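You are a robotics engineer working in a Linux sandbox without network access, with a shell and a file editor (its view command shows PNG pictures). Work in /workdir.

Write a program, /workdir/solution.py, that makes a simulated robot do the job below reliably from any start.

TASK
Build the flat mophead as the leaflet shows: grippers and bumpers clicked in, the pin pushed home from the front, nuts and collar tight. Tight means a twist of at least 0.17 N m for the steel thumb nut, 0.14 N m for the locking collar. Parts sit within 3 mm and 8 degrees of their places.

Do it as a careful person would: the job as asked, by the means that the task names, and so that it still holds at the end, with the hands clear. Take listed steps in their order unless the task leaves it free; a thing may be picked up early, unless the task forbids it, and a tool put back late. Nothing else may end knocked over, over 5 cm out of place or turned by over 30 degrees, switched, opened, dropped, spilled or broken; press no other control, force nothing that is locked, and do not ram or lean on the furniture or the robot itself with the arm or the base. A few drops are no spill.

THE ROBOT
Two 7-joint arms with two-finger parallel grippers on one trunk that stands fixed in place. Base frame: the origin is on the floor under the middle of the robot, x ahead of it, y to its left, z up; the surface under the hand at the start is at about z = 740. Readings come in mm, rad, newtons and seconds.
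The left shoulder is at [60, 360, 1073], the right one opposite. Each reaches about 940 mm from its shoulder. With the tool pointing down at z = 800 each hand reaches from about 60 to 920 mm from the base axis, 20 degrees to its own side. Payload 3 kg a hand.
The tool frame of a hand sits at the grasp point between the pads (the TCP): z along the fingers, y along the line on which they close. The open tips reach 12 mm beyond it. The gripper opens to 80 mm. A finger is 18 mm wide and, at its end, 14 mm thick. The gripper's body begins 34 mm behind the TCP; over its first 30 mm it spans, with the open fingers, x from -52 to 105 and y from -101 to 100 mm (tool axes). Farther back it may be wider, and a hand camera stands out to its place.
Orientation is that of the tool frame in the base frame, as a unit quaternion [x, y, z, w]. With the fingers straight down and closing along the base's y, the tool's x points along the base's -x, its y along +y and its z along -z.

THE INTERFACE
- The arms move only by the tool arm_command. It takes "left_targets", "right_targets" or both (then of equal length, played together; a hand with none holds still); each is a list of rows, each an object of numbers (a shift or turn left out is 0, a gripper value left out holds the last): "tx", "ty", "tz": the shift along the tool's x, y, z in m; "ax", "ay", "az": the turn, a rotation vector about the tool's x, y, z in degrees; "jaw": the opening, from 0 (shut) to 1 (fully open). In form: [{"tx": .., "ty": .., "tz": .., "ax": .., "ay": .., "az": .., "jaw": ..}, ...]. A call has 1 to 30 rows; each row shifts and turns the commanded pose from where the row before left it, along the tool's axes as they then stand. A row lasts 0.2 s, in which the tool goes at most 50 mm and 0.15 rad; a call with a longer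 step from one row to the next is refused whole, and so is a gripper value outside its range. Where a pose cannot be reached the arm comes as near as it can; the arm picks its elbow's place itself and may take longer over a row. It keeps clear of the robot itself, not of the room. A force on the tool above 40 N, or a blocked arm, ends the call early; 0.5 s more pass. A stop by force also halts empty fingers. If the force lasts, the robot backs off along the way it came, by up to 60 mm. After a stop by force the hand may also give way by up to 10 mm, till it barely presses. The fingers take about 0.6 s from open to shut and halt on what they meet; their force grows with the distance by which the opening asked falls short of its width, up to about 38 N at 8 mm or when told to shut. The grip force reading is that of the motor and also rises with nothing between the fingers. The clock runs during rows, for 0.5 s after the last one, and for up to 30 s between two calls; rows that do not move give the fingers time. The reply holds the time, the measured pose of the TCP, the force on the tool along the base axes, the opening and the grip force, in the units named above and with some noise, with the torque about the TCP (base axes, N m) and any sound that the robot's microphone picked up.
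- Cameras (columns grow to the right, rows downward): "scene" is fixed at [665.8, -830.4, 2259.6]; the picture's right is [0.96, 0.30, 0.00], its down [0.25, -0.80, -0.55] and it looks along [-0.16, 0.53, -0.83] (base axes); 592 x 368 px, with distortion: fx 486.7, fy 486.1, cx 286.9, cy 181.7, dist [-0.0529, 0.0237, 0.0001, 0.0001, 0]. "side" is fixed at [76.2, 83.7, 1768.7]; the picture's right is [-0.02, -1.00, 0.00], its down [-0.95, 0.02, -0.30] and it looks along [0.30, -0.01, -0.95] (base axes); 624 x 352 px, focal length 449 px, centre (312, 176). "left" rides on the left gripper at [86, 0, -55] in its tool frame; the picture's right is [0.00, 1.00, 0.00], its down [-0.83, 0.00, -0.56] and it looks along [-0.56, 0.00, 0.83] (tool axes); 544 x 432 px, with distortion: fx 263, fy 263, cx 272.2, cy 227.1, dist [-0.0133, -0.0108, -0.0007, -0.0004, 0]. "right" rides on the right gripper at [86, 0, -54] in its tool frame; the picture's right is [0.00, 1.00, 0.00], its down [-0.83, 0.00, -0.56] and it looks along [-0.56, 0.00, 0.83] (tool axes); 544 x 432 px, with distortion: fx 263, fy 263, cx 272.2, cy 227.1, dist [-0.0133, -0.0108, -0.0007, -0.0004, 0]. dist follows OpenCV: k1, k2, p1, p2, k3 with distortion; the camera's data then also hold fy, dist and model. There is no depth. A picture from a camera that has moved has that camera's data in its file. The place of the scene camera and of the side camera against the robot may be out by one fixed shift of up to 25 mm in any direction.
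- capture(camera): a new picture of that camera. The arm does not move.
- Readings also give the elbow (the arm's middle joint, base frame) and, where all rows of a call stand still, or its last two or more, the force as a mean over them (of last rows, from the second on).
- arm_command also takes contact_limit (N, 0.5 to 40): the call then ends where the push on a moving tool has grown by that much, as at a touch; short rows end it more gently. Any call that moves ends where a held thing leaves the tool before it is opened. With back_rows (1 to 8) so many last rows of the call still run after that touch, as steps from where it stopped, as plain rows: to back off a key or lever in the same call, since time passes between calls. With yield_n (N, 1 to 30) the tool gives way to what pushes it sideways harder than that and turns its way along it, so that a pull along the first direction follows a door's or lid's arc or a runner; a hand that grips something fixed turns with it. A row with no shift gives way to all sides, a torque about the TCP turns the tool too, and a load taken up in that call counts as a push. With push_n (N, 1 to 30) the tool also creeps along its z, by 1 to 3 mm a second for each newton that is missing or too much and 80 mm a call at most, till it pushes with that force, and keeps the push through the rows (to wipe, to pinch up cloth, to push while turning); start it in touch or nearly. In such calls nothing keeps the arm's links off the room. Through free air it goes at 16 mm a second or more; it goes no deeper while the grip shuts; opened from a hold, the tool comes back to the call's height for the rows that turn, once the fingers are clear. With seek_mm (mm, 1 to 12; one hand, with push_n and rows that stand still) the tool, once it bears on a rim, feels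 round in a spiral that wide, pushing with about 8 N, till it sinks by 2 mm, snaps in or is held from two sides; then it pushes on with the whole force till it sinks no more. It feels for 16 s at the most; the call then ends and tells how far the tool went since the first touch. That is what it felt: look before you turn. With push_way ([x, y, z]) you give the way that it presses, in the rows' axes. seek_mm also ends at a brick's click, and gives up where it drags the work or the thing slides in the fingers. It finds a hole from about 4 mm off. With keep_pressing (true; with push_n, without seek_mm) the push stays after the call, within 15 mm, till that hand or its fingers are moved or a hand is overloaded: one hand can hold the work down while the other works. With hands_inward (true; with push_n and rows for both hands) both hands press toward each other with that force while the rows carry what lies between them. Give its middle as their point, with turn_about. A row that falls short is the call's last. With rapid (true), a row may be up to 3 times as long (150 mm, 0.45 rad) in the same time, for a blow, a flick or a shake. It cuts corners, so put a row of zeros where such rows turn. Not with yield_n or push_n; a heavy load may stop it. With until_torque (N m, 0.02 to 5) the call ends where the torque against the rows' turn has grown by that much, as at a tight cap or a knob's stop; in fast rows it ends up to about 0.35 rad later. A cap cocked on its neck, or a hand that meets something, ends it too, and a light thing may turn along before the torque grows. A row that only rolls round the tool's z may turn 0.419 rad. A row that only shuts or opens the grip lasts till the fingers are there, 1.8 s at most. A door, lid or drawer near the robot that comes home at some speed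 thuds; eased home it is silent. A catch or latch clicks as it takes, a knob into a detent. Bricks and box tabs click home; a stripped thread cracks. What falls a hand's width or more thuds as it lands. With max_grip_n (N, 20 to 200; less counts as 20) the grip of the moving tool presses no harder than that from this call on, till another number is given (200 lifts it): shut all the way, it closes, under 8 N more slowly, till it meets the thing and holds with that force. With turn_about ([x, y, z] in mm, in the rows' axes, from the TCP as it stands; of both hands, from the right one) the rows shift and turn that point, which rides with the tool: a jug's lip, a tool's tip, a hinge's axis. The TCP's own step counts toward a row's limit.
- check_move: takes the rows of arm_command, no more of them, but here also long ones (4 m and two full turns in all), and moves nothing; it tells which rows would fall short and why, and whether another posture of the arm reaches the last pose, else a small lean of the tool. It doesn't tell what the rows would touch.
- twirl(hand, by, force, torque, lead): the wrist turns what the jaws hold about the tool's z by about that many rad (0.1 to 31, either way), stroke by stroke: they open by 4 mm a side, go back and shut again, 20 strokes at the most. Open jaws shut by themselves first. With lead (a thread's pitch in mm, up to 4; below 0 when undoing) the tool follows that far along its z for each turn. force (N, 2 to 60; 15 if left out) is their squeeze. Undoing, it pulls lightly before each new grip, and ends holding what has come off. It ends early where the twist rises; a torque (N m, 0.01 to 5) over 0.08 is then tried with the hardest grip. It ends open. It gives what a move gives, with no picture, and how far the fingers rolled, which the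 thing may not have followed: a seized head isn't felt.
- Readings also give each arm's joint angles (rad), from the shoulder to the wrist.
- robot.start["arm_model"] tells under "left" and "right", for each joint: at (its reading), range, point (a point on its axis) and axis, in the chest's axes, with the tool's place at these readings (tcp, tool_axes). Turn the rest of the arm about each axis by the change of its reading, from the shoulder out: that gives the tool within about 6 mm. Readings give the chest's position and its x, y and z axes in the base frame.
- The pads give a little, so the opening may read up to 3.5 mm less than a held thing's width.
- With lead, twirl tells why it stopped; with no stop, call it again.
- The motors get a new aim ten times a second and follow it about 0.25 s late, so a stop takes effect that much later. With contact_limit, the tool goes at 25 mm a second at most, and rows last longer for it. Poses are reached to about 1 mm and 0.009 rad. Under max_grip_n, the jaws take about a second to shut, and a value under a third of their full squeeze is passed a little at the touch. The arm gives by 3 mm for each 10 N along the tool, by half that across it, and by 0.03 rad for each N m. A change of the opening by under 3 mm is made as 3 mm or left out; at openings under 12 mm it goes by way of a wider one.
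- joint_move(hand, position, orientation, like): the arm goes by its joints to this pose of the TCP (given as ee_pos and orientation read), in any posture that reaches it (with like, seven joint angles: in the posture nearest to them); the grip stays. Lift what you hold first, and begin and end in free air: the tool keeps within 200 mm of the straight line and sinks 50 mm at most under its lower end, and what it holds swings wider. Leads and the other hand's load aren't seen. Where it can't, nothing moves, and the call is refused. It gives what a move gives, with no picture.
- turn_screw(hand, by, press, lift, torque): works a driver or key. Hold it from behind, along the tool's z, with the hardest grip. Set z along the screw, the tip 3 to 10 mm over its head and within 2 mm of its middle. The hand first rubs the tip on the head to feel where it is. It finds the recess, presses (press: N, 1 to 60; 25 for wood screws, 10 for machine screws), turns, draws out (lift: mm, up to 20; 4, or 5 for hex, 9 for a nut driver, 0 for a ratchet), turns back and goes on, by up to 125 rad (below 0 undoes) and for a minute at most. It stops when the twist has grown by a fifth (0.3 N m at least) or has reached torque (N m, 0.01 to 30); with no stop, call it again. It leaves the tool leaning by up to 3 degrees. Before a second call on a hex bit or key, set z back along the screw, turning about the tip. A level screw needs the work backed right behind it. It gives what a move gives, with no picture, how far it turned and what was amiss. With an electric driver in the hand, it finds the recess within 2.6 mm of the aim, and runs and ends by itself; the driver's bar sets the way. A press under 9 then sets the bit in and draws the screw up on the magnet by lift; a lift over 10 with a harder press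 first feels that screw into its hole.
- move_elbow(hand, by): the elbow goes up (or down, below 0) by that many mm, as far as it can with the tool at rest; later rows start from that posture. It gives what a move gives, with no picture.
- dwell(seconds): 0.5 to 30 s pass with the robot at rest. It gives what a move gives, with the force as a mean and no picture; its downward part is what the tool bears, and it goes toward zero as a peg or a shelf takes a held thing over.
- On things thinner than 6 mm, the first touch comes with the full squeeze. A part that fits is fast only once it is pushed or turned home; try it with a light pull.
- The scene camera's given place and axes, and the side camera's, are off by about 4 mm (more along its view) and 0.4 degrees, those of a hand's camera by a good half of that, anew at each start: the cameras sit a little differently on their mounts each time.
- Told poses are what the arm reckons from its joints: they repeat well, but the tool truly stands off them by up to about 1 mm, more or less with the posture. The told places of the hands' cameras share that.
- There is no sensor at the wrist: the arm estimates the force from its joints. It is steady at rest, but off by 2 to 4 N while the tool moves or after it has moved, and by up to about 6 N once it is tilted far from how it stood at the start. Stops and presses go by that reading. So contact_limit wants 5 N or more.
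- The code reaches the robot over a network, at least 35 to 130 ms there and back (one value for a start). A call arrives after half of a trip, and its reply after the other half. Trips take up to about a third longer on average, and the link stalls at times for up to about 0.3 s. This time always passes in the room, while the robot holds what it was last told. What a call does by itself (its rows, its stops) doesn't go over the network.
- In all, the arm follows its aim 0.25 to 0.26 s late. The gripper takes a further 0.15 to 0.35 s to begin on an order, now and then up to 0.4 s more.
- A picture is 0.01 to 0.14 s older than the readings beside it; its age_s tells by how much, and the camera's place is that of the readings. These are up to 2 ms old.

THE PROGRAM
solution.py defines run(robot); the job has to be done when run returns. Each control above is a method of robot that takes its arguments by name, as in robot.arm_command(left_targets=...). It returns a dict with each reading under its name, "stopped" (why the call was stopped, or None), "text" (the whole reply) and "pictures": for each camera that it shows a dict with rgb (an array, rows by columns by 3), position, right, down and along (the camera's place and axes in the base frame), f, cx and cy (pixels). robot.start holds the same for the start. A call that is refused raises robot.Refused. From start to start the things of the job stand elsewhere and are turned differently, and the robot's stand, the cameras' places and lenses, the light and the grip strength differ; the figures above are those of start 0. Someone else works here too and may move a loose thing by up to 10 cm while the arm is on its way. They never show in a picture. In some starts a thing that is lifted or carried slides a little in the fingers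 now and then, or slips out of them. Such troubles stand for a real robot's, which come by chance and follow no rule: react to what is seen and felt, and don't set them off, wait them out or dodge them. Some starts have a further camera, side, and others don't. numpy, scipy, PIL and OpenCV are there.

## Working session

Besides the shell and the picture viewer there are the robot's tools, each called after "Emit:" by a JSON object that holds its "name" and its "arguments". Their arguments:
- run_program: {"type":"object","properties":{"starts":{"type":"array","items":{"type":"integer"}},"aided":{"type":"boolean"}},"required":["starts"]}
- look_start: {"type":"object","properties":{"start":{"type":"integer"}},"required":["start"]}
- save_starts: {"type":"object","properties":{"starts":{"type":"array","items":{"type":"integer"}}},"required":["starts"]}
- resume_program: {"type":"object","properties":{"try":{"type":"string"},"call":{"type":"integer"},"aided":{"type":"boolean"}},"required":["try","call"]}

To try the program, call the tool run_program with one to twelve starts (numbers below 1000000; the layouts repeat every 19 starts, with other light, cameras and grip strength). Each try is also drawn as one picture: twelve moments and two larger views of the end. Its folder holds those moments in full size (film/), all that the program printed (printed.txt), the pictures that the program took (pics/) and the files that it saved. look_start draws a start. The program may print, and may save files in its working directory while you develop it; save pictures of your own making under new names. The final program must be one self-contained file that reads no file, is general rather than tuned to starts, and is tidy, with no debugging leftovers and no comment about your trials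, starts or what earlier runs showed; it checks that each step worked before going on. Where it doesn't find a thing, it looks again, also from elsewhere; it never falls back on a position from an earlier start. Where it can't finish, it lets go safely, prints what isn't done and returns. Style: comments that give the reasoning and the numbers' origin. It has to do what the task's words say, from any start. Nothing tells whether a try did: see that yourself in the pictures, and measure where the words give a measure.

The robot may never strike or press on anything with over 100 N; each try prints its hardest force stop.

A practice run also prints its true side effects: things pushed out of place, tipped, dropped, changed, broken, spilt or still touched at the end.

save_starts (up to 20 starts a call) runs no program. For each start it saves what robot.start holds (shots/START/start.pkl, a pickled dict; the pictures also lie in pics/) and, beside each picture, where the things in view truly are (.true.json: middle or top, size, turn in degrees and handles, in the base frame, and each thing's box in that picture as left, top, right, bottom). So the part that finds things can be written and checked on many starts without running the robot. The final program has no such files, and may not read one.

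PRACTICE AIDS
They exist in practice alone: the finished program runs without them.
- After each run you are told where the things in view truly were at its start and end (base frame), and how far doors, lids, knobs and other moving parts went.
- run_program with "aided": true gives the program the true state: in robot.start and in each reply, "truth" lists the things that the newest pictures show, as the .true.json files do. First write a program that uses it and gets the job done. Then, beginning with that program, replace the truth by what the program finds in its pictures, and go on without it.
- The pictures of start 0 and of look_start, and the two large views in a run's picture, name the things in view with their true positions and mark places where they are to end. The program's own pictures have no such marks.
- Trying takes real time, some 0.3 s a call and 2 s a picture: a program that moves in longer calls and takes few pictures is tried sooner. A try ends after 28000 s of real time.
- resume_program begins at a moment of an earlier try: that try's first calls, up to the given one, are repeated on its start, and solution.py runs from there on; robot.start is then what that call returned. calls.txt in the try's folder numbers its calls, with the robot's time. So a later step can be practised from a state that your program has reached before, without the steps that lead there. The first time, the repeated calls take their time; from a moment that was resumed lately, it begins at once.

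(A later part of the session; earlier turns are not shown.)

```bash
cd /workdir; cat src/b_vis.py src/c_find.py
```

```text
# ---------------------------------------------------------------------------------------------
# Seeing: a shape's edges are laid over a picture and moved until they lie on its edges.
# ---------------------------------------------------------------------------------------------

TONES = ('table', 'grey', 'black', 'blue', 'green', 'yellow', 'red', 'other')
HIDDEN = -1


class View:
    """One picture with its camera. fix is the camera's true pose in the axes of the told one,
    and tint the table's colour in this camera."""

    def __init__(self, picture, fix=None, tint=None):
        self.rgb = np.asarray(picture['rgb'])
        axes = np.array([picture['right'], picture['down'], picture['along']]).T
        self.told = Pose(picture['position'], Rotation.from_matrix(axes).as_matrix())
        self.camera = self.told if fix is None else self.told @ fix
        self.focal = np.array([picture['f'], picture.get('fy', picture['f'])], float)
        self.centre = np.array([picture['cx'], picture['cy']], float)
        self.dist = np.array(picture.get('dist', np.zeros(5)), float)
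        self.size = np.array(self.rgb.shape[1::-1])
        self.tint = tint
        self.tool = None
        self.hand = []
        self._maps = {}

    def project(self, points):
        local = self.camera.inv(points)
        x, y = np.moveaxis(local[..., :2] / np.maximum(local[..., 2:], 1e-3), -1, 0)
        k1, k2, p1, p2, k3 = self.dist
        r2 = np.minimum(x * x + y * y, 2.5)     # the lens model folds back outside the picture
        gain = 1 + r2 * (k1 + r2 * (k2 + r2 * k3))
        bent = [x * gain + 2 * p1 * x * y + p2 * (r2 + 2 * x * x), y * gain + 2 * p2 * x * y + p1 * (r2 + 2 * y * y)]
        return np.stack(bent, -1) * self.focal + self.centre

    def rays(self, pixels):
        flat = (np.asarray(pixels, float).reshape(-1, 1, 2) - self.centre) / self.focal
        flat = cv2.undistortPoints(flat, np.eye(3), self.dist).reshape(-1, 2)
        return np.c_[flat, np.ones(len(flat))] @ self.camera.R.T

    def shows(self, points, others=(), margin=1.0):
        """Which points lie in the picture, hidden neither by the fingers nor by the other things."""
        pixels = self.project(points)
        seen = ((pixels > 4) & (pixels < self.size - 5)).all(-1)
        for solids, pose, grow in self.hand + [(solids, pose, margin) for solids, pose in others]:
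            if seen.any():
                eye = pose.inv(self.camera.p)
                seen[seen] = first_hit(solids, eye, pose.inv(points[seen]) - eye, grow)[0] > 1
        return seen

    def map(self, name):
        """Lab colours; or blueness, greenness and brightness as logarithms; or each pixel's index in
        TONES; or a measure that rises into things of one tone whatever the light."""
        if name not in self._maps:
            if name == 'lab':
                lab = cv2.cvtColor(self.rgb.astype(np.float32) / 255, cv2.COLOR_RGB2Lab)
                self._maps[name] = cv2.GaussianBlur(lab, (0, 0), 0.6)
            elif name == 'log':
                r, g, b = cv2.split(np.log(cv2.GaussianBlur(self.rgb.astype(np.float32), (0, 0), 1.0) + 4))
                self._maps[name] = np.stack([b - r, g - r, (r + g + b) / 3], -1)
            elif name == 'tones':
                # The beige top varies by 0.03 in blueness, and metal is bluer by 0.1 to 0.3.
                # Shadows darken the top by 0.5, and black plastic is darker by 1 or more.
                blue, green, light = np.moveaxis(self.map('log') - self.tint, -1, 0)
                tests = {'blue': (blue > 0.6) & (green < 0.6 * blue), 'green': (green > 0.2) & (green > 0.6 * blue),
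                         'yellow': (blue < -0.6) & (green > 0.35 * blue), 'red': green < -0.35, 'black': light < -0.9,
                         'grey': blue > 0.085, 'table': blue > -0.15}
                self._maps[name] = np.select(list(tests.values()), [TONES.index(t) for t in tests], TONES.index('other'))
            else:
                r, g, b = cv2.split(cv2.GaussianBlur(self.rgb.astype(np.float32), (0, 0), 0.7))
                total = r + g + b + 20
                self._maps.update(black=-0.35 * np.log(total), blue=(b - r) / total, yellow=(g - b) / total,
                                  green=1.3 * (g - r) / total, red=(r - g) / total)
        return self._maps[name]

    def sample(self, name, pixels):
        at = np.asarray(pixels, np.float32)
        return cv2.remap(self.map(name), at[..., 0], at[..., 1], cv2.INTER_LINEAR, borderMode=cv2.BORDER_REPLICATE)


class Edges:
    """Points on edges of a shape, with their normals in a view. side is +1 where the tone lies
    along the normal, -1 where it lies against it and 0 where the contrast may go either way."""

    def __init__(self, view, points, normals, tones, side):
        self.view, self.points, self.normals, self.tones, self.side = view, points, normals, tones, side

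    @classmethod
    def of(cls, view, shape, pose, others=(), spacing=3.5):
        """The edges that the view should show, about spacing pixels apart."""
        eye = pose.inv(view.camera.p)
        drawn = [solid for solid in shape if solid.drawn]
        outlines = [solid.outline(eye, spacing * norm(eye) / view.focal[0]) for solid in drawn]
        points, tangents = (np.vstack(column) for column in zip(*outlines))
        tones = np.concatenate([[solid.tone] * len(line[0]) for solid, line in zip(drawn, outlines)])
        pixels = view.project(pose(points))
        along = view.project(pose(points + tangents * 0.5)) - pixels
        length = np.linalg.norm(along, axis=1)
        keep = view.shows(pose(points), others) & (first_hit(shape, eye, points - eye, -0.06)[0] > 1)
        keep &= length > 0.1 * view.focal[0] / np.linalg.norm(points - eye, axis=1)     # not seen end-on
        points, tones, pixels = points[keep], tones[keep], pixels[keep]
        normals = (along[keep] / length[keep, None])[:, ::-1] * [1, -1]
        side = np.zeros(len(points))
        names = np.array([solid.tone for solid in shape])
        for sign in SIDES if len(points) else ():
            depth, which = first_hit(shape, eye, view.rays(pixels + sign * 0.7 * normals) @ pose.R)
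            side += sign * (np.isfinite(depth) & (names[which] == tones))
        # Of coloured solids only the silhouette is sure to show; bare metal shows its creases too.
        either = np.isin(tones, ('grey', 'hole'))
        side[either] = 0
        keep = either | (side != 0)
        return cls(view, points[keep], normals[keep], tones[keep], side[keep])

    def strength(self, pose, offsets):
        """How much the picture looks like this edge, at offsets (half a pixel apart) along each normal."""
        wider = np.r_[offsets[0] - np.arange(4, 0, -1) / 2, offsets, offsets[-1] + np.arange(1, 5) / 2]
        grid = self.view.project(pose(self.points))[:, None] + wider[None, :, None] * self.normals[:, None]
        lab = self.view.sample('lab', grid)
        strength = np.linalg.norm(lab[:, 5:-3] - lab[:, 3:-5], axis=2)
        for tone in set(self.tones[self.side != 0]):
            rows = (self.tones == tone) & (self.side != 0)
            tint = self.view.sample(tone, grid[rows])
            strength[rows] *= np.clip((tint[:, 8:] - tint[:, :-8]) * self.side[rows, None] / 0.08, 0, 1)
        return strength

    def match(self, pose, reach):
        """Finds the picture's edge within reach pixels of each point; a strong, near one wins."""
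        offsets = np.arange(-reach, reach + 0.1, 0.5)
        strength = self.strength(pose, offsets)
        peaks = np.zeros_like(strength)
        inner = strength[:, 1:-1]
        peaks[:, 1:-1] = np.where((inner >= strength[:, :-2]) & (inner > strength[:, 2:]), inner, 0)
        best = (np.sqrt(peaks) * np.exp(-0.75 * (offsets / reach) ** 2)).argmax(1).clip(1, len(offsets) - 2)
        rows = np.arange(len(best))
        a, b, c = (strength[rows, best + k] for k in (-1, 0, 1))
        offset = offsets[best] + np.clip(0.25 * (a - c) / np.minimum(a - 2 * b + c, -1e-6), -0.25, 0.25)
        self.found = self.view.project(pose(self.points)) + offset[:, None] * self.normals
        self.weight = np.clip((peaks[rows, best] - 0.8) / 2.5, 0, 1)    # grain makes steps of under 1

    def misses(self, pose):
        return ((self.view.project(pose(self.points)) - self.found) * self.normals).sum(1)


class Fit:
    """A pose found in pictures. count edge points should show, and share of them were met within a pixel."""

    def __init__(self, pose, share=0.0, edges=()):
        self.pose, self.share, self.edges = pose, share, edges
        self.count = sum(len(e.points) for e in edges)


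def best_fit(fits):
    return max(fits, key=lambda fit: fit.share)


def fit_edges(edges_at, pose, slack, reaches=(6, 4, 2.5, 2)):
    """Robust least squares on the pose. slack is how far it may be off, in its own six freedoms."""
    slack = np.array(slack, float) + 1e-4
    start, nudge = pose, np.zeros(6)
    for reach in reaches:
        edges = [e for e in edges_at(pose) if len(e.points)]
        if sum(len(e.points) for e in edges) < 8:
            return Fit(pose)
        for e in edges:
            e.match(pose, reach)

        def misses(by):
            return np.concatenate([e.misses(start.nudged(by)) for e in edges])

        base = misses(nudge)
        slope = np.stack([(misses(nudge + 0.01 * axis) - base) / 0.01 for axis in np.eye(6)], 1)
        trust = np.concatenate([e.weight for e in edges])
        step = np.zeros(6)
        for _ in range(8):
            # Neighbouring points err alike, so each counts as if it were good to 0.8 pixel only.
            weight = trust / (1 + ((base + slope @ step) / (reach / 4)) ** 2) ** 1.5 / 0.8 ** 2
            normal = slope.T @ (slope * weight[:, None]) + np.diag(slack ** -2)
            step = -np.linalg.solve(normal, slope.T @ (weight * base) + nudge / slack ** 2)
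        nudge = nudge + step
        pose = start.nudged(nudge)
    met = np.minimum(2 * trust, 1) * (np.abs(base + slope @ step) < 1)
    return Fit(pose, float(met.mean()), edges)


def fit_shape(views, shape, pose, slack, others=(), reaches=(6, 4, 2.5, 2)):
    return fit_edges(lambda at: [Edges.of(view, shape, at, others) for view in views], pose, slack, reaches)


def fit_widely(views, shape, pose, slack, others=()):
    """Highlights on bare metal can trap a fit, so a poor one is tried again from guesses round it."""
    best = best_fit(fit_shape(views, shape, pose, slack, others, reaches) for reaches in ((8, 5, 3, 2), (2.5, 2)))
    steps = [sign * step for step in np.diag(slack) if step.max() >= 2 for sign in SIDES]
    for step in steps * 2:
        if best.share < 0.75:
            fit = fit_shape(views, shape, best.pose.nudged(step), slack, others, (5, 3, 2, 2))
            best = fit if fit.share > best.share + 0.05 else best
    return best


def camera_fix(view, width):
    """The camera's true place on its mount, from the two black pads, whose place in the tool is known.

    The told turn of the camera is good to 0.25 degrees, which matters little so near by.
    """
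    points, inward = [], []
    for s in SIDES:
        y, z = s * (width / 2 + np.linspace(2, 7.5, 8)), np.linspace(-3, 8, 14)
        points += [np.c_[0 * y + 8.5, y, 0 * y + 10.15], np.c_[0 * y - 8.5, y, 0 * y - 5.15],
                   np.c_[0 * z + 8.5, 0 * z + s * (width / 2 + 9.5), z]]
        inward += [[0, 0, -1]] * 8 + [[0, 0, 1]] * 8 + [[0, -s, 0]] * 14
    points, inward = np.vstack(points), np.array(inward, float)
    tangents = np.cross(inward, [1, 0, 0])

    def edges_at(pose):
        pixels = view.project(pose(points))
        normals = (view.project(pose(points + tangents)) - pixels)[:, ::-1] * [1, -1]
        normals /= np.linalg.norm(normals, axis=1)[:, None]
        side = np.sign(((view.project(pose(points + inward)) - pixels) * normals).sum(1))
        return [Edges(view, points, normals, np.array(['black'] * len(points)), side)]

    slack = (6, 6, 6, 0, 0, 0.3)
    guesses = [view.tool.moved(view.camera.R @ shift) for shift in mesh((-2.5, 2.5), (-2.5, 2.5), (-4, 4))]
    best = best_fit(fit_edges(edges_at, guess, slack, (10, 6, 3, 2)) for guess in guesses)
    best = fit_edges(edges_at, best.pose, slack, (2, 2))
    return view.told.inv @ view.tool @ best.pose.inv @ view.camera, best.share


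# ---------------------------------------------------------------------------------------------
# Finding: blobs of a part's tone tell where to try its shape, and its edges tell if it is there.
# ---------------------------------------------------------------------------------------------

CELL = 2.5
XS, YS = np.arange(200, 1020, CELL), np.arange(-640, 680, CELL)     # all that the arms can reach


class Search:
    """The tones of some views, in which what is already accounted for is marked as hidden."""

    def __init__(self, views):
        self.views, self.known = views, []
        self.rays = [view.rays(mesh(*(np.arange(0, n, 2) for n in view.size))) for view in views]
        self.tones = [view.map('tones').astype(np.int8) for view in views]
        for k, view in enumerate(views):
            # Beyond 62 degrees from plumb, the least height throws a thing far out of place.
            flat = -self.rays[k][:, 2] < 0.47 * np.linalg.norm(self.rays[k], axis=1)
            self.tones[k][self._spread(k, flat) | self.silhouette(k, *view.hand[0][:2], 3)] = HIDDEN
            self.tones[k][[0, -1]] = self.tones[k][:, [0, -1]] = HIDDEN

    def _spread(self, k, marks):
        width, height = self.views[k].size
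        return marks.reshape((width + 1) // 2, -1).T.repeat(2, 0).repeat(2, 1)[:height, :width]

    def silhouette(self, k, shape, pose, grow):
        camera, rays = self.views[k].camera.p, self.rays[k]
        eye = pose.inv(camera)
        points = np.vstack([solid.outline(eye, 20)[0] for solid in shape])
        middle, radius = pose(points.mean(0)) - camera, np.linalg.norm(points - points.mean(0), axis=1).max() + grow + 10
        near = np.linalg.norm(np.cross(rays, middle), axis=1) < radius * np.linalg.norm(rays, axis=1)
        near[near] = np.isfinite(first_hit(shape, eye, rays[near] @ pose.R, grow)[0])
        return self._spread(k, near)

    def explain(self, shape, pose, grow=3.0):
        self.known.append((shape, pose))
        for k, tones in enumerate(self.tones):
            tones[self.silhouette(k, shape, pose, grow)] = HIDDEN

    def at(self, k, pixels):
        column, row = np.moveaxis(np.clip(pixels + 0.5, 0, self.views[k].size - 1).astype(int), -1, 0)
        return self.tones[k][row, column]

    def plan(self, tones, height):
        """For each cell of a level grid: the share of the views that show one of the tones there."""
        points = mesh(XS, YS, [TABLE + height])
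        seen = np.array([self.at(k, view.project(points)) for k, view in enumerate(self.views)])
        hits = np.isin(seen, [TONES.index(t) for t in tones]).sum(0)
        return (hits / np.maximum((seen != HIDDEN).sum(0), 1)).reshape(len(XS), -1).astype(np.float32)

    def table_edges(self):
        """The x of the table's front edge, the y of its right and left edge, and how much darker
        it is beyond these two. The edges are the strongest long steps of brightness."""
        points, light = mesh(XS, YS, [TABLE]), []
        for k, view in enumerate(self.views):
            pixels = view.project(points).reshape(len(XS), -1, 2)
            light.append(np.ma.array(view.sample('log', pixels)[..., 2], mask=self.at(k, pixels) == HIDDEN))
        light = np.ma.stack(light)
        middle = light[:, (XS > 480) & (XS < 780)]
        ahead = np.ma.median(abs(light[:, 4:] - light[:, :-4]), 0)[:, np.abs(YS) < 350].filled(0)
        aside = np.ma.median(abs(middle[..., 4:] - middle[..., :-4]), 0).filled(0)
        front = XS[2:-2][(np.percentile(ahead, 25, axis=1) * (XS[2:-2] < 600)).argmax()]
        edges = {s: YS[2:-2][(np.percentile(aside, 25, axis=0) * (s * YS[2:-2] > 250)).argmax()] for s in SIDES}

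        def brightness(y):
            return np.ma.median(middle[..., np.abs(YS - y) < 15])

        return front, edges, {s: brightness(y - s * 30) - brightness(y + s * 45) for s, y in edges.items()}

    def blobs(self, tones, within, least):
        """The cells of each patch of the tones that has least mm2 or more, the largest first."""
        mask = cv2.morphologyEx(((self.plan(tones, 10) > 0.45) & within).astype(np.uint8), cv2.MORPH_OPEN, np.ones((2, 2)))
        count, names = cv2.connectedComponents(mask)
        blobs = [np.argwhere(names == n) * CELL + (XS[0], YS[0]) for n in range(1, count)]
        return sorted((blob for blob in blobs if len(blob) * CELL ** 2 >= least), key=len, reverse=True)

    def slide(self, points, tones, reach, step):
        """The level shift that lays most of the points on their tones, and the share that it does."""
        shifts = mesh(*[np.arange(-reach, reach + 0.1, step)] * 2, [0])
        middle, hits, seen = points.mean(0), 0, 0
        for k, view in enumerate(self.views):
            pixels = view.project(points)
            if (self.at(k, pixels) != HIDDEN).any():
                under = self.at(k, pixels + (view.project(middle + shifts) - view.project(middle))[:, None])
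                # A hidden point speaks neither for a place nor against it.
                hits, seen = hits + ((under == tones) + 0.3 * (under == HIDDEN)).sum(1), seen + len(points)
        score = hits / max(seen, 1) - 1e-4 * np.linalg.norm(shifts, axis=1)
        return shifts[score.argmax()], score.max()

    def likeness(self, shape, pose):
        """How the shape's silhouette and the patch of its tones overlap, from 0 to 1."""
        own = [TONES.index(solid.tone) for solid in shape if solid.tone in TONES]
        both = either = 0
        for k, tones in enumerate(self.tones):
            inside = self.silhouette(k, shape, pose, 0) & (tones != HIDDEN)
            if inside.any():
                toned = np.isin(tones, own) & self.silhouette(k, shape, pose, 6)
                both, either = both + (inside & toned).sum(), either + (inside | toned).sum()
        return both / max(either, 100)

    def near(self, spot, count=4):
        """The views that show a spot from the least distance."""
        views = [view for view in self.views if view.shows(np.array([spot]))[0]]
        return sorted(views, key=lambda view: norm(view.camera.p - spot))[:count]

    def identify(self, kind, blob, rests):
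        """The best fit of a part in one of its resting poses on a blob, with its likeness."""
        shape, spot = SHAPES[kind], (*blob.mean(0), TABLE)
        reach = np.clip(np.ptp(blob, axis=0).max() / 2, 9, 36) // 3 * 3
        guesses = []
        for rest, yaws in rests:
            points, tones = skin(shape, rest, 5)
            points, tones = points[tones != 'hole'], np.array([TONES.index(t) for t in tones[tones != 'hole']])
            thin = max(1, len(points) // 120)
            for yaw in yaws:
                place = level(*spot, yaw)
                shift, score = self.slide(place(points[::thin]), tones[::thin], reach, 3)
                guesses.append((score, place.moved(shift), rest, points, tones))
        # Tones alone can't tell a shaft from the grey plate under it, so the edges rank the guesses.
        views, best = self.near(np.add(spot, (0, 0, 10))) or self.views, max(guess[0] for guess in guesses)
        guesses = [guess for guess in guesses if guess[0] > (0.5 if kind == 'pin' else 0.8) * best]
        guesses.sort(key=lambda guess: -guess[0] / 2
                    - fit_shape(views[:2], shape, guess[1] @ guess[2], (3, 3, 1, 0, 0, 3), (), (3,)).share)
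        fits = []
        for _, place, rest, points, tones in guesses[:GUESSES[kind]]:
            pose = place.moved(self.slide(place(points), tones, 4.5, 1.5)[0]) @ rest
            fits.append(fit_shape(views, shape, pose, slack_at_rest(kind, pose, 3, 10), self.known, (5, 3, 2, 2)))
        if not fits:
            return Fit(level(*spot)), 0.0
        best = max(fits, key=lambda fit: fit.share + 0.25 * bore_shows(views, kind, fit.pose))
        return best, self.likeness(shape, best.pose)

    def bar(self, taken, length, behind, yaws, closed):
        """The place of a long patch in the plan: length by behind, bare in front and at the ends,
        and bare at the back if it is closed. Its origin is in the middle of its front edge."""
        offsets = np.arange(-100, 101) * CELL
        guesses = []
        for yaw in yaws:
            u, v, _ = level(0, 0, 0, yaw).inv(mesh(offsets, offsets, [0])).T.reshape(3, len(offsets), -1)
            along, deep = np.abs(u) < length / 2, (v > 0) & (v < behind)
            ends = (np.abs(u) < length / 2 + 20) & ~along & deep
            sides = along & ~deep & (v > -12) & (v < behind + 12 * closed)
            kernel = (along & deep) / (along & deep).sum() - 0.7 * sides / sides.sum() - 0.3 * ends / ends.sum()
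            _, score, _, (j, i) = cv2.minMaxLoc(cv2.filter2D(taken, -1, kernel, borderType=cv2.BORDER_CONSTANT))
            guesses.append((score, level(XS[i], YS[j], TABLE, yaw)))
        return max(guesses, key=lambda guess: guess[0])


def rests_of(kind):
    """The ways in which a part is laid out, each with the turns about the vertical that tell it apart."""
    def every(step, period=360):
        return np.arange(0, period, step)

    if kind == 'pin':
        # On the table its tip dips by 6 degrees; on the pin rest, or half on it, it lies higher.
        return [(Pose((8, 0, z), rot('y', dip)), every(15)) for z, dip in ((7.2, 6), (11, 0), (8, -6), (11, 14))]
    return [(Pose(), [0] if kind in ROUND else every(10, 360 if kind == 'clamp' else 180))]


# How many guesses are worth a full fit: the more ways a part can lie, the more.
GUESSES = {'gripper': 1, 'nut': 1, 'collar': 1, 'bumper': 2, 'fork': 3, 'clamp': 6, 'socket': 16, 'pin': 6}


def stands(pose):
    """If a part stands upright on the table."""
    return pose.R[2, 2] > np.cos(np.radians(6)) and pose.p[2] < TABLE + 4


def settled(kind, pose):
    """A part that all but stands on the table does so exactly."""
    return level(*pose.p[:2], TABLE, pose.yaw) if kind != 'pin' and stands(pose) else pose


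def slack_at_rest(kind, pose, shift, turn):
    """How far a fit may move a part that lies on the table, in the part's own freedoms."""
    if kind == 'pin':
        return shift, shift, 1.5, 0, 4, turn
    if not stands(pose):
        return shift, shift, shift, turn, turn, 2 * turn
    return shift, shift, 1, 0, 0, turn * (kind not in ROUND)


def bore_shows(views, kind, pose):
    """Nuts and clamps are told from other grey things by a dark bore: 1 if it shows, 0 if not."""
    if kind not in ('nut', 'clamp'):
        return 1.0
    bore = SHAPES[kind][-1]
    angles = spaced(0, 2 * np.pi, 0.6)
    ring = np.c_[np.cos(angles), np.sin(angles), 0 * angles]
    darker = []
    for view in views:
        inner, outer = (view.sample('log', view.project(pose((*bore.at, bore.span[1]) + radius * ring))[None])[0, :, 2]
                        for radius in (1.0, bore.radius + 3.5))
        darker.append(np.median(outer) - inner.mean())
    return float(np.clip(np.median(darker) / 0.4, 0, 1))


def true_way_up(views, kind, pose):
    """The pose, or else the one turned over. Where an underside shows, 0.5 to 1 of its edges are met;
    on a top face, chance meets up to 0.4 of them."""
    if kind not in UNDERSIDES:
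        return pose
    height, marks = UNDERSIDES[kind]
    shape = [Placed(solid, Pose(), False) for solid in SHAPES[kind]] + marks

    def met(guess):
        fit = fit_shape(views, shape, guess, (0.7, 0.7, 1, 0, 0, 0), (), (2,))
        return fit.share if fit.count > 20 else 0.45

    return max(pose, pose @ Pose((0, 0, 2 * height), rot('x', 180)), key=met)


# The turns that bring a part onto each of its faces or to a lean, and after how many degrees its outline repeats.
WHEEL = [('x', 0, 1), ('x', 30, 360), ('x', 90, 180), ('x', 180, 1)]
LANDINGS = {'gripper': WHEEL, 'nut': WHEEL, 'collar': WHEEL[:3], 'pin': [('y', 6, 360), ('y', -12, 360)],
            'socket': [('x', 0, 180)] + [(axis, angle, 360) for axis in 'xy' for angle in (70, 90, 105)],
            'bumper': [('x', 0, 180), ('x', 16, 360), ('y', 90, 180)],
            'fork': [('x', 0, 180), ('x', 180, 180)] + [(axis, angle, 360) for axis in 'xy' for angle in (22, 60, 90)],
            'clamp': [('x', 0, 360), ('x', 180, 180), ('x', 90, 180), ('y', 90, 180), ('y', 15, 360), ('y', -15, 360)]}
HIDDEN_EDGE = 0.35     # an edge that can't be seen counts as much as one that is met by chance


class Hunt(Search):
    """The search for a part that has tumbled. It may lie on any face, and on the frame, whose plate is
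    as grey as some parts are. So this goes by edges."""

    def __init__(self, views, frame, things):
        super().__init__(views)
        rim = [Box((-190, 190), (s * 44, s * 45), (0, PLATE)) for s in SIDES] + [Box((s * 189, s * 190), (-45, 45), (0, PLATE)) for s in SIDES]
        for shape, pose in [(rim + frame.shape[1:], frame.pose)] + [(thing.shape, thing.pose) for thing in things]:
            self.explain(shape, pose, 2.5)

    def spots(self, tone, within, count):
        """The places with the most edges of a tone that are not accounted for."""
        points, rough = mesh(XS, YS, [TABLE + 18]), []
        for k, view in enumerate(self.views):
            step = np.linalg.norm(cv2.morphologyEx(view.map('lab'), cv2.MORPH_GRADIENT, np.ones((3, 3))), axis=2)
            edges = ((step > 3 * np.median(step)) & (self.tones[k] == TONES.index(tone))).astype(np.float32)
            pixels = view.project(points).reshape(len(XS), -1, 2).astype(np.float32)
            rough.append(cv2.remap(cv2.GaussianBlur(edges, (0, 0), 7), pixels, None, cv2.INTER_LINEAR))
        # What only one view shows is a glint or a shadow.
        rough = np.sort(rough, 0)[-3:-1].mean(0) * within
        peaks = np.argwhere((rough == cv2.dilate(rough, np.ones((11, 11)))) & (rough > 0.015))
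        return [(XS[i], YS[j], TABLE) for i, j in sorted(peaks, key=lambda peak: -rough[tuple(peak)])[:count]]

    def slide_edges(self, views, shape, pose, shifts):
        """The share of the shape's edges that lie on steps in the pictures, at the best of the shifts, and that pose."""
        met = [np.zeros((len(shifts), 1))]
        for view in views:
            edges = Edges.of(view, shape, pose, spacing=4.5)
            pixels = view.project(pose(edges.points)) + (view.project(pose.p + shifts) - view.project(pose.p))[:, None]
            if len(edges.points):
                ahead, behind = (pixels + 1.3 * sign * edges.normals for sign in SIDES)
                step = np.linalg.norm(view.sample('lab', ahead) - view.sample('lab', behind), axis=2) / 4 - 0.3
                if edges.side.any():
                    tint = (view.sample(shape[0].tone, ahead) - view.sample(shape[0].tone, behind)) * edges.side / 0.15
                    step = np.where(edges.side, tint, step)
                met.append(np.where(self.at(self.views.index(view), pixels) == HIDDEN, HIDDEN_EDGE, np.clip(step, 0, 1)))
        met = np.hstack(met).mean(1)
        return met.max(), pose.moved(shifts[met.argmax()])

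    def find(self, kind, within):
        """The fits of a part near the spots, the best first, each with its merit and its middle."""
        shape, found = SHAPES[kind], []
        points = skin(shape, Pose(), 5)[0]
        middle, reach = (points.min(0) + points.max(0)) / 2, np.ptp(points, axis=0).max() / 4 + 6
        shifts = mesh(*[spaced(-reach, reach, 2.2)] * 2, [0])
        for spot in self.spots(shape[0].tone, within, 8):
            views, guesses = self.near(np.add(spot, (0, 0, 18))), []
            for (axis, angle, period), z in itertools.product(LANDINGS[kind], (0, PLATE, 2 * PLATE)):
                turn = rot(axis, angle)
                rest = Pose((*-(turn @ middle)[:2], z - (points @ turn[2]).min()), turn)
                ways = [self.slide_edges(views[:3], shape, level(*spot, yaw) @ rest, shifts) for yaw in range(0, period, 12)]
                guesses += sorted(ways, key=lambda way: -way[0])[:2]
            for _, guess in sorted(guesses, key=lambda guess: -guess[0])[:10]:
                fit = fit_shape(views, shape, guess, slack_at_rest(kind, guess, 3, 10), self.known, (5, 3, 2, 2))
                seen = fit.count / max(1, sum(len(Edges.of(view, shape, fit.pose).points) for view in views))
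                # From afar a lean hardly shows in a small part, and most parts lie flat on a face.
                flat = np.abs(fit.pose.R[2]).max() > np.cos(np.radians(8))
                found.append((HIDDEN_EDGE + seen * (fit.share - HIDDEN_EDGE) + 0.08 * flat, fit.pose(middle), fit.pose))
        return sorted(found, key=lambda entry: -entry[0])
```

```bash
cd /workdir; cat src/d_arm.py src/e_bench.py
```

```text
# ---------------------------------------------------------------------------------------------
# Moving
# ---------------------------------------------------------------------------------------------

class Trouble(Exception):
    """A step did not go as it should; it may be tried again."""


class Refusal(Trouble):
    """The robot would not make a move."""


class Link:
    """The robot, with its latest readings."""

    def __init__(self, robot):
        self.robot, self.readings = robot, robot.start
        self.snaps = 0      # how often a part was heard to click in

    def call(self, control, **arguments):
        try:
            reply = getattr(self.robot, control)(**arguments)
        except self.robot.Refused as refusal:
            raise Refusal(f'{control} was refused: {refusal}') from None
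        if 'left_ee_pos' in reply:
            self.readings = reply
        self.snaps += any('snap' in line or 'click' in line for line in reply['text'].split('\n') if 'heard' in line)
        return reply


def as_row(step):
    return dict(zip(('tx', 'ty', 'tz', 'ax', 'ay', 'az'), map(float, np.r_[step[:3] / 1000, step[3:]])))


STILL = {'tx': 0.0}


class Arm:
    def __init__(self, link, name):
        self.link, self.name = link, name
        self.side = 1 if name == 'left' else -1
        start = link.robot.start
        model = start['arm_model'][name]
        chest = Pose(start['chest position'], np.array(start['chest axes']).T)
        self.zero, self.limits = np.array(model['at']), np.array(model['range'])
        self.pivots, self.axes = chest(model['point']), np.array(model['axis']) @ chest.R.T
        self.tool_at_zero = chest @ Pose(model['tcp'], Rotation.from_matrix(np.array(model['tool_axes']).T).as_matrix())
        self.parked = downward((440, 370 * self.side, 1035), 0, -20)
        self.fix, self.tint, self.mounts = Pose(), None, []
        # The thing in the jaws, its pose in the tool's axes, its width and how it was first seen there.
        self.load = self.inhand = self.held_width = self.sighted = None

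    def read(self, what):
        return self.link.readings[f'{self.name}_{what}']

    @property
    def pose(self):
        return Pose(self.read('ee_pos'), Rotation.from_quat(self.read('orientation')).as_matrix())

    @property
    def joints(self):
        return np.array(self.read('joint angles'), float)

    @property
    def width(self):
        return float(self.read('grip_width'))

    @property
    def force(self):
        return np.array(self.read('ft_force'), float)

    def forward(self, joints):
        """The tool's pose at these joint angles (rad), and a point on each joint's axis, and the axes."""
        chain, pivots, axes = Pose(), [], []
        for pivot, axis, angle in zip(self.pivots, self.axes, joints - self.zero):
            pivots.append(chain(pivot))
            axes.append(chain.R @ axis)
            turn = cv2.Rodrigues(axis * angle)[0]
            chain = chain @ Pose(pivot - turn @ pivot, turn)
        return chain @ self.tool_at_zero, np.array(pivots), np.array(axes)

    def solve(self, pose, near=None, flipped=False):
        """Joint angles that reach the pose well within their ranges, or None.

        From a posture near, they are those at which a straight move ends, for which the arm takes the
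        least steps of its joints. Else the third joint is held at 0. The elbow then stands straight
        over the line from shoulder to wrist, farthest from walls, table and other arm.
        flipped asks for the posture in which the forearm is rolled over.
        """
        free, stride = list(range(7)), 0.15
        if near is None:
            out = pose.p - 200 * pose.R[:, 2] - self.pivots[0]
            bearing = np.arctan2(out[1], out[0])
            middle = self.limits[6].mean()
            roll = wrap(self.side * (np.radians(pose.yaw) - bearing) - middle, 2 * np.pi) + middle
            near = [-self.side * bearing, 0.4, 0] + ([2.2, -1.9, 0.6, -0.5] if flipped else [2.0, 0, 0.8, roll])
            free, stride = [0, 1, 3, 4, 5, 6], 0.5
        joints = np.array(near, float)
        for _ in range(20):
            tool, pivots, axes = self.forward(joints)
            error = np.r_[pose.p - tool.p, cv2.Rodrigues(pose.R @ tool.R.T)[0].ravel()]
            if norm(error[:3]) < 0.2 and norm(error[3:]) < 0.002:
                return joints if self.leeway(joints) > 0 else None
            jacobian = np.vstack([np.cross(axes, tool.p - pivots).T, axes.T])
            step = np.linalg.lstsq(jacobian[:, free], error, rcond=1e-7)[0]
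            joints[free] += step * min(1.0, stride / np.abs(step).max())
        return None

    def leeway(self, joints):
        """The least room that a joint has (rad). Under 0.7 rad the elbow is all but straight."""
        return min((joints - self.limits[:, 0]).min() - 0.04, (self.limits[:, 1] - joints).min() - 0.04, joints[3] - 0.7)

    def move(self, control, **arguments):
        reply = self.link.call(control, **arguments)
        if self.load and 'left the tool' in (reply['stopped'] or ''):
            lost, self.load = self.load, None
            raise Trouble(f'the {PARTS[lost.kind].name} has slipped from the fingers')
        return reply

    def rows(self, rows, **options):
        for first in range(0, len(rows), 30):
            reply = self.move('arm_command', **{f'{self.name}_targets': rows[first:first + 30]}, **options)
            if reply['stopped']:
                break
        return reply

    def line(self, *goals, stride=40.0, rest=0, **options):
        """Goes straight through the goals, stride mm a row at most, and then rests for some rows."""
        rows, here = [], self.pose
        for goal in goals:
            whole = here.to(goal)
            count = int(max(1, np.ceil(norm(whole[:3]) / stride), np.ceil(norm(whole[3:]) / 7)))
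            way = [here.nudged(whole * k / count) for k in range(count + 1)]
            rows += [as_row(a.to(b)) for a, b in zip(way, way[1:])]
            here = goal
        return self.rows(rows + [STILL] * rest, **options)

    def arrived(self, reply, goal):
        if reply['stopped'] or norm(self.pose.p - goal.p) > 8:
            raise Trouble(f"the {self.name} hand was held up: {reply['stopped'] or 'out of reach'}")

    def go(self, *goals, **options):
        """A move through free air. Rows count from the commanded pose, which the tool may not have had."""
        if max(np.abs(self.pose.to(goal)).max() for goal in goals) > 0.4:
            reply = self.line(*goals, **options)
            if not reply['stopped'] and norm(self.pose.p - goals[-1].p) > 3:
                reply = self.line(goals[-1], **options)
            self.arrived(reply, goals[-1])

    def feel(self, goal, limit=5, stride=1.5):
        """Goes slowly till it touches something, and tells if it did."""
        return bool(self.line(goal, stride=stride, contact_limit=limit)['stopped'])

    def withdraw(self):
        """Lifts the open fingers off a part; slowly, for a fast move strays by more than their gap."""
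        self.go(self.pose.raised(50), stride=10, rest=1)

    def push(self, force, way=(0, 0, -1), **options):
        """Presses along a direction of the base frame."""
        way = self.pose.R.T @ way
        # The push overshoots by up to as much as it is raised, so a hard one is built up in stages.
        for share in (1 / 3, 2 / 3) if force > 20 else ():
            self.rows([STILL] * 4, push_n=force * share, push_way=way.tolist())
        reply = self.rows([STILL] * 8, push_n=force, push_way=way.tolist(), **options)
        if not options and not reply['stopped']:
            # A plain push leaves the commanded pose ahead of the tool, by what the arm has given.
            self.rows([as_row(np.r_[-force * way * (0.15, 0.15, 0.3), 0, 0, 0])])

    def posture(self, pose, joints=None):
        """Goes by the joints, into the given posture or else any. Tells if the robot found a way."""
        like = {} if joints is None else {'like': joints.tolist()}
        try:
            reply = self.move('joint_move', hand=self.name, position=pose.p.tolist(),
                              orientation=Rotation.from_matrix(pose.R).as_quat().tolist(), **like)
        except Refusal:
            return False
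        self.arrived(reply, pose)
        return True

    def swing(self, pose):
        """Goes by the joints from one place high over the table to another."""
        if norm(self.pose.to(pose)) > 5 and not (self.posture(pose, self.solve(pose)) or self.posture(pose)):
            raise Trouble(f'the {self.name} arm finds no way')

    def jaw(self, width):
        if abs(width - self.width) > 1:
            self.rows([{'jaw': float(np.clip(width / 80, 0, 1))}])

    def view_of(self, picture):
        view = View(picture, self.fix, self.tint)
        # The camera's pose is told in finer steps than the tool's, so the tool is placed from it.
        self.mounts.append(view.told.inv @ self.pose)
        turn = Rotation.from_matrix([mount.R for mount in self.mounts]).mean().as_matrix()
        view.tool = view.told @ Pose(np.median([mount.p for mount in self.mounts], axis=0), turn)
        view.hand = [(fingers(self.width), view.tool, 1.5)]
        return view

    def calibrate(self, views):
        """Learns the camera's place on its mount and its colour cast from views over the table."""
        fixes = sorted((camera_fix(view, self.width) for view in views), key=lambda fix: -fix[1])[:3]
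        self.fix = Pose(np.median([fix.p for fix, _ in fixes], axis=0), fixes[0][0].R)
        top = mesh(np.arange(460, 700, 8), np.arange(-380, 400, 8), [TABLE])
        colours = [view.sample('log', view.project(top[view.shows(top)])[None])[0] for view in views]
        self.tint = np.median(np.vstack(colours), 0)
        for view in views:
            view.camera, view.tint = view.told @ self.fix, self.tint

    def look(self):
        return self.view_of(self.link.call('capture', camera=self.name)['pictures'][self.name])


# ---------------------------------------------------------------------------------------------
# What is known of the bench
# ---------------------------------------------------------------------------------------------

class Thing:
    """Something on the table. The hands keep pad mm off its cloud of surface points."""

    def __init__(self, kind, pose, shape=None, pad=4.0):
        self.kind, self.shape, self.pad = kind, shape or SHAPES[kind], pad
        self.move(pose)

    def move(self, pose):
        self.pose = pose
        self.cloud, self.tones = skin(self.shape, pose, 10 if self.kind == 'leaflet' else 5)

    @property
    def tipped(self):
        return self.kind != 'pin' and not stands(self.pose)


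def clutter(blob):
    """A patch that is no part. The tallest such thing, the socket's stand, is 22 mm high."""
    middle, size, yaw = cv2.minAreaRect(blob.astype(np.float32))
    return Thing('clutter', level(*middle, TABLE, yaw), [Box(*[(-s / 2, s / 2) for s in size], (0, 22))])


# The tones in the order of search, the parts that have them, and the least patch (mm2) that can be one.
TONED = (('black', ['socket'], 150), ('green', ['fork'], 400), ('yellow', ['bumper'], 400), ('blue', ['gripper'], 200),
         ('red', ['collar', 'pin'], 80), ('grey', ['clamp', 'nut'], 100))
# The share of edges, the likeness and the bore that a part must show. Colour alone tells the coloured
# ones; the grey ones have to be told from the socket's stand and the pin's rest.
PROOF = {'clamp': (0.65, 0.6, 0.5), 'nut': (0.6, 0.2, 0.6), 'pin': (0.52, 0.25, 0), 'other': (0.5, 0.55, 0)}


class Bench:
    def __init__(self):
        self.frame = None
        self.built = []         # (kind, seat) of each part that is on the frame
        self.fast = []          # the seats of those that are clicked in, screwed tight or pushed home
        self.loose = []
        self.fixed = []         # the leaflet, and clutter
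        self.top = None         # the table's front edge, and its right and left edge
        self.walls = {}
        self.holders = None     # the socket's stand and the pin's rest
        self.handled = set()    # the kinds that were taken up in the present step, and may have tumbled

    @property
    def things(self):
        return [self.frame] * bool(self.frame) + self.loose + self.fixed

    def assembly(self, without=None):
        """The frame with its parts. Only what is clicked in sits exactly enough to place the frame by."""
        return SHAPES['frame'] + [Placed(solid, seat, kind in ('gripper', 'bumper'))
                                  for kind, seat in self.built if seat is not without for solid in SHAPES[kind]]

    def open_seats(self, kind):
        return [seat for seat in PARTS[kind].seats if (kind, seat) not in self.built]

    def set_built(self, built):
        self.built = built
        self.frame = Thing('frame', self.frame.pose, self.assembly(), 0)

    def strike_off(self, seat):
        self.set_built([entry for entry in self.built if entry[1] is not seat])

    def fit_built(self, views, kind, seat, slack, others=(), offsets=(Pose(),)):
        """The best fit of a part that sits on the frame, at one of the offsets from its seat."""
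        others = [(self.assembly(seat), self.frame.pose), *others]
        return best_fit(fit_shape(views, SHAPES[kind], self.frame.pose @ seat @ offset, slack, others) for offset in offsets)

    def fit_pin(self, views):
        """The pin in the fork, however far in it is."""
        return self.fit_built(views, 'pin', PIN_SEAT, (3, 1, 1, 0, 0.3, 0.3), (), [Pose((-out, 0, 0)) for out in range(0, 20, 4)])

    def socket_stands(self, views, others=()):
        return self.fit_built(views, 'socket', SOCKET_SEAT, (3, 3, 1, 1, 1, 1), others).share > 0.4

    def check_joint(self, views):
        """Till the pin is home it may stay in the fork or fall out, and without it the socket can topple."""
        if not self.open_seats('socket') and PIN_SEAT not in self.fast:
            self.strike_off(PIN_SEAT)
            if self.fit_pin(views).share > 0.4:
                self.set_built(self.built + [('pin', PIN_SEAT)])
            elif not self.socket_stands(views):
                self.strike_off(SOCKET_SEAT)

    def survey(self, views, leniency=0.0):
        """Finds everything anew, from views that cover the table."""
        search = Search(views)
        if self.top is None:
            front, edges, darker = search.table_edges()
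            self.top = front, edges[-1], edges[1]
            # Beyond a free edge the floor shows, darker by 0.8 or more; else a wall stands 30 mm off it.
            self.walls = {side: side * edges[side] + 25 for side in SIDES if darker[side] < 0.55}
        front, right, left = self.top
        within = (XS > front + 5)[:, None] & (YS > right + 5) & (YS < left - 8)

        edge = search.bar(search.plan(TONES[1:], 8) * within, 380, 90, np.arange(-180, 0, 2), True)[1]
        rough = edge @ level(0, 45, 0)
        fit = fit_shape(search.near(rough.p) or views, self.assembly(), rough, (4, 4, 0, 0, 0, 1.5), (), (8, 5, 3, 2, 2))
        if fit.share < 0.5:
            raise Trouble('the frame is not in sight')
        self.frame = Thing('frame', level(*fit.pose.p[:2], TABLE, fit.pose.yaw), self.assembly(), 0)
        self.check_joint(search.near(rough.p) or views)
        search.explain(self.frame.shape, self.frame.pose)

        foot = search.bar(search.plan(TONES[1:], 0) * within, 420, 16, np.arange(-120, -60, 1.5), False)[1]
        suspects = self.handled | {thing.kind for thing in self.loose if thing.tipped}
        self.loose, self.fixed = [], [Thing('leaflet', foot, pad=8)]
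        search.explain(SHAPES['leaflet'], foot, 5)
        within &= (XS < foot.p[0] + 150)[:, None]

        self.find_standing(search, within, set(PARTS) - suspects, leniency)
        if self.holders is not None:
            for kind in filter(self.missing, PARTS):
                self.find_tumbled(search, within, kind, leniency)
            self.find_standing(search, within, suspects, leniency)
        # What is left over is clutter, but for the shade inside the collar and the floor that shows at the edges.
        within &= (XS > front + 25)[:, None] & (YS > right + 25) & (YS < left - 25)
        collars = [thing.pose.p[:2] for thing in self.loose if thing.kind == 'collar']
        self.fixed += [clutter(blob) for blob in search.blobs(TONES[1:-1], within, 100)
                       if all(norm(blob.mean(0) - middle) > 15 for middle in collars)]
        if self.holders is None:
            self.holders = self.fixed[1:]

    def missing(self, kind):
        return len(self.open_seats(kind)) - sum(thing.kind == kind for thing in self.loose)

    def find_standing(self, search, within, wanted, leniency):
        for tone, kinds, least in TONED:
            # A second round takes apart what lay in one patch.
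            for _ in range(2):
                self.match_blobs(search, search.blobs([tone], within, least), [kind for kind in kinds if kind in wanted], leniency)

    def match_blobs(self, search, blobs, kinds, leniency):
        found = []
        for k, blob in enumerate(blobs):
            for kind in filter(self.missing, kinds):
                fit, likeness = search.identify(kind, blob, rests_of(kind))
                shown = np.array([fit.share, likeness, bore_shows(search.near(fit.pose.p) or search.views, kind, fit.pose)])
                if (shown >= np.array(PROOF.get(kind, PROOF['other'])) - leniency).all():
                    found.append((shown.sum(), k, kind, fit.pose))
        taken = set()
        for _, k, kind, pose in sorted(found, key=lambda entry: -entry[0]):
            if k not in taken and self.missing(kind):
                taken.add(k)
                self.add_loose(search, kind, pose)

    def find_tumbled(self, search, within, kind, leniency):
        """By their edges alone, the stand and the rest would pass for a clamp or a nut, so they are left out."""
        hunt, middles = Hunt(search.views, self.frame, self.loose + self.fixed), []
        holders = self.holders * (kind in ('clamp', 'nut'))
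        for merit, middle, pose in hunt.find(kind, within):
            taken = [norm(middle - other) < 22 for other in middles]
            taken += [thing.shape[0].distance(thing.pose.inv([(*middle[:2], TABLE + 10)]))[0] < 2 for thing in holders]
            if merit > 0.64 - leniency and self.missing(kind) and not any(taken):
                middles.append(middle)
                self.add_loose(search, kind, true_way_up(hunt.near(middle), kind, pose))

    def add_loose(self, search, kind, pose):
        self.loose.append(Thing(kind, settled(kind, pose)))
        search.explain(SHAPES[kind], pose)

    def clutter_at(self, spot):
        return [thing for thing in self.fixed if thing.kind == 'clutter' and norm((thing.pose.p - spot)[:2]) < 45]

    def hiding(self, but=None):
        """What may stand in a line of sight."""
        return [(thing.shape, thing.pose) for thing in [self.frame] + self.loose if thing is not but]

    def check_unmoved(self, view):
        """Someone else works here: each coloured part in plain view of an empty hand must be where it was."""
        for thing in self.loose:
            points = thing.cloud[thing.tones != 'hole']
            seen = view.shows(points, self.hiding(thing))
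            if thing.kind in ('nut', 'clamp', 'pin') or seen.mean() < 0.7 or norm((points[0] - view.camera.p)[:2]) > 260:
                continue
            column, row = view.project(points[seen]).round().astype(int).T
            if (view.map('tones')[row, column] == TONES.index(thing.shape[0].tone)).mean() < 0.3:
                raise Trouble(f'a {PARTS[thing.kind].name} is no longer where it was')

    def rooms(self, tool, boxes, skip=(), enough=30.0):
        """How far boxes in a tool's axes stay from each wall and each thing, up to enough."""
        corners = tool(np.vstack([box.corners for box in boxes]))
        rooms = [wall - (side * corners[:, 1]).max() for side, wall in self.walls.items()]
        lo, hi, back = corners.min(0) - enough, corners.max(0) + enough, tool.inv
        for thing in self.things:
            points = back(thing.cloud[((thing.cloud > lo) & (thing.cloud < hi)).all(1)])
            near = len(points) and thing not in skip
            rooms.append(min(box.distance(points).min() for box in boxes) - thing.pad if near else enough)
        return np.array(rooms + [enough])

    def arm_room(self, arm, joints):
        """How far wrist and forearm stay from the walls, from what is tall and from the other hand, parked.
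        They are taken as balls; the forearm's flat side stands out by 130 mm along the wrist's axis."""
        tool, pivots, axes = arm.forward(joints)
        wrist, elbow = pivots[5], pivots[3]
        balls = np.array([tool((0, 0, -135)), tool((0, 0, -200)), wrist, (wrist + elbow) / 2, elbow,
                          wrist + 70 * axes[5], wrist - 70 * axes[5]])
        radii = np.array([60, 60, 65, 75, 115, 60, 60])
        rooms = [wall - (side * balls[:, 1] + radii).max() for side, wall in self.walls.items()]
        other = arm.parked(HAND_CORNERS) * (1, -1, 1) + (0, 35 * arm.side, 0)
        tall = np.vstack([other] + [thing.cloud[thing.cloud[:, 2] > TABLE + 60] for thing in self.things])
        return min(rooms + [(np.linalg.norm(tall[:, None] - balls, axis=2) - radii).min()])

    def free_spots(self, near, room, skip=()):
        """Places on the table with so much room round them, the nearest first."""
        front, right, left = self.top
        behind = self.fixed[0].pose.p[0] if self.fixed else 700
        spots = mesh(np.arange(front + 60, behind - 40, 25), np.arange(right + 60, left - 60, 25))
        taken = np.vstack([thing.cloud[::2, :2] for thing in self.things if thing not in skip])
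        spots = [spot for spot in spots if np.linalg.norm(taken - spot, axis=1).min() > room]
        return sorted(spots, key=lambda spot: norm(spot - near[:2]))
```

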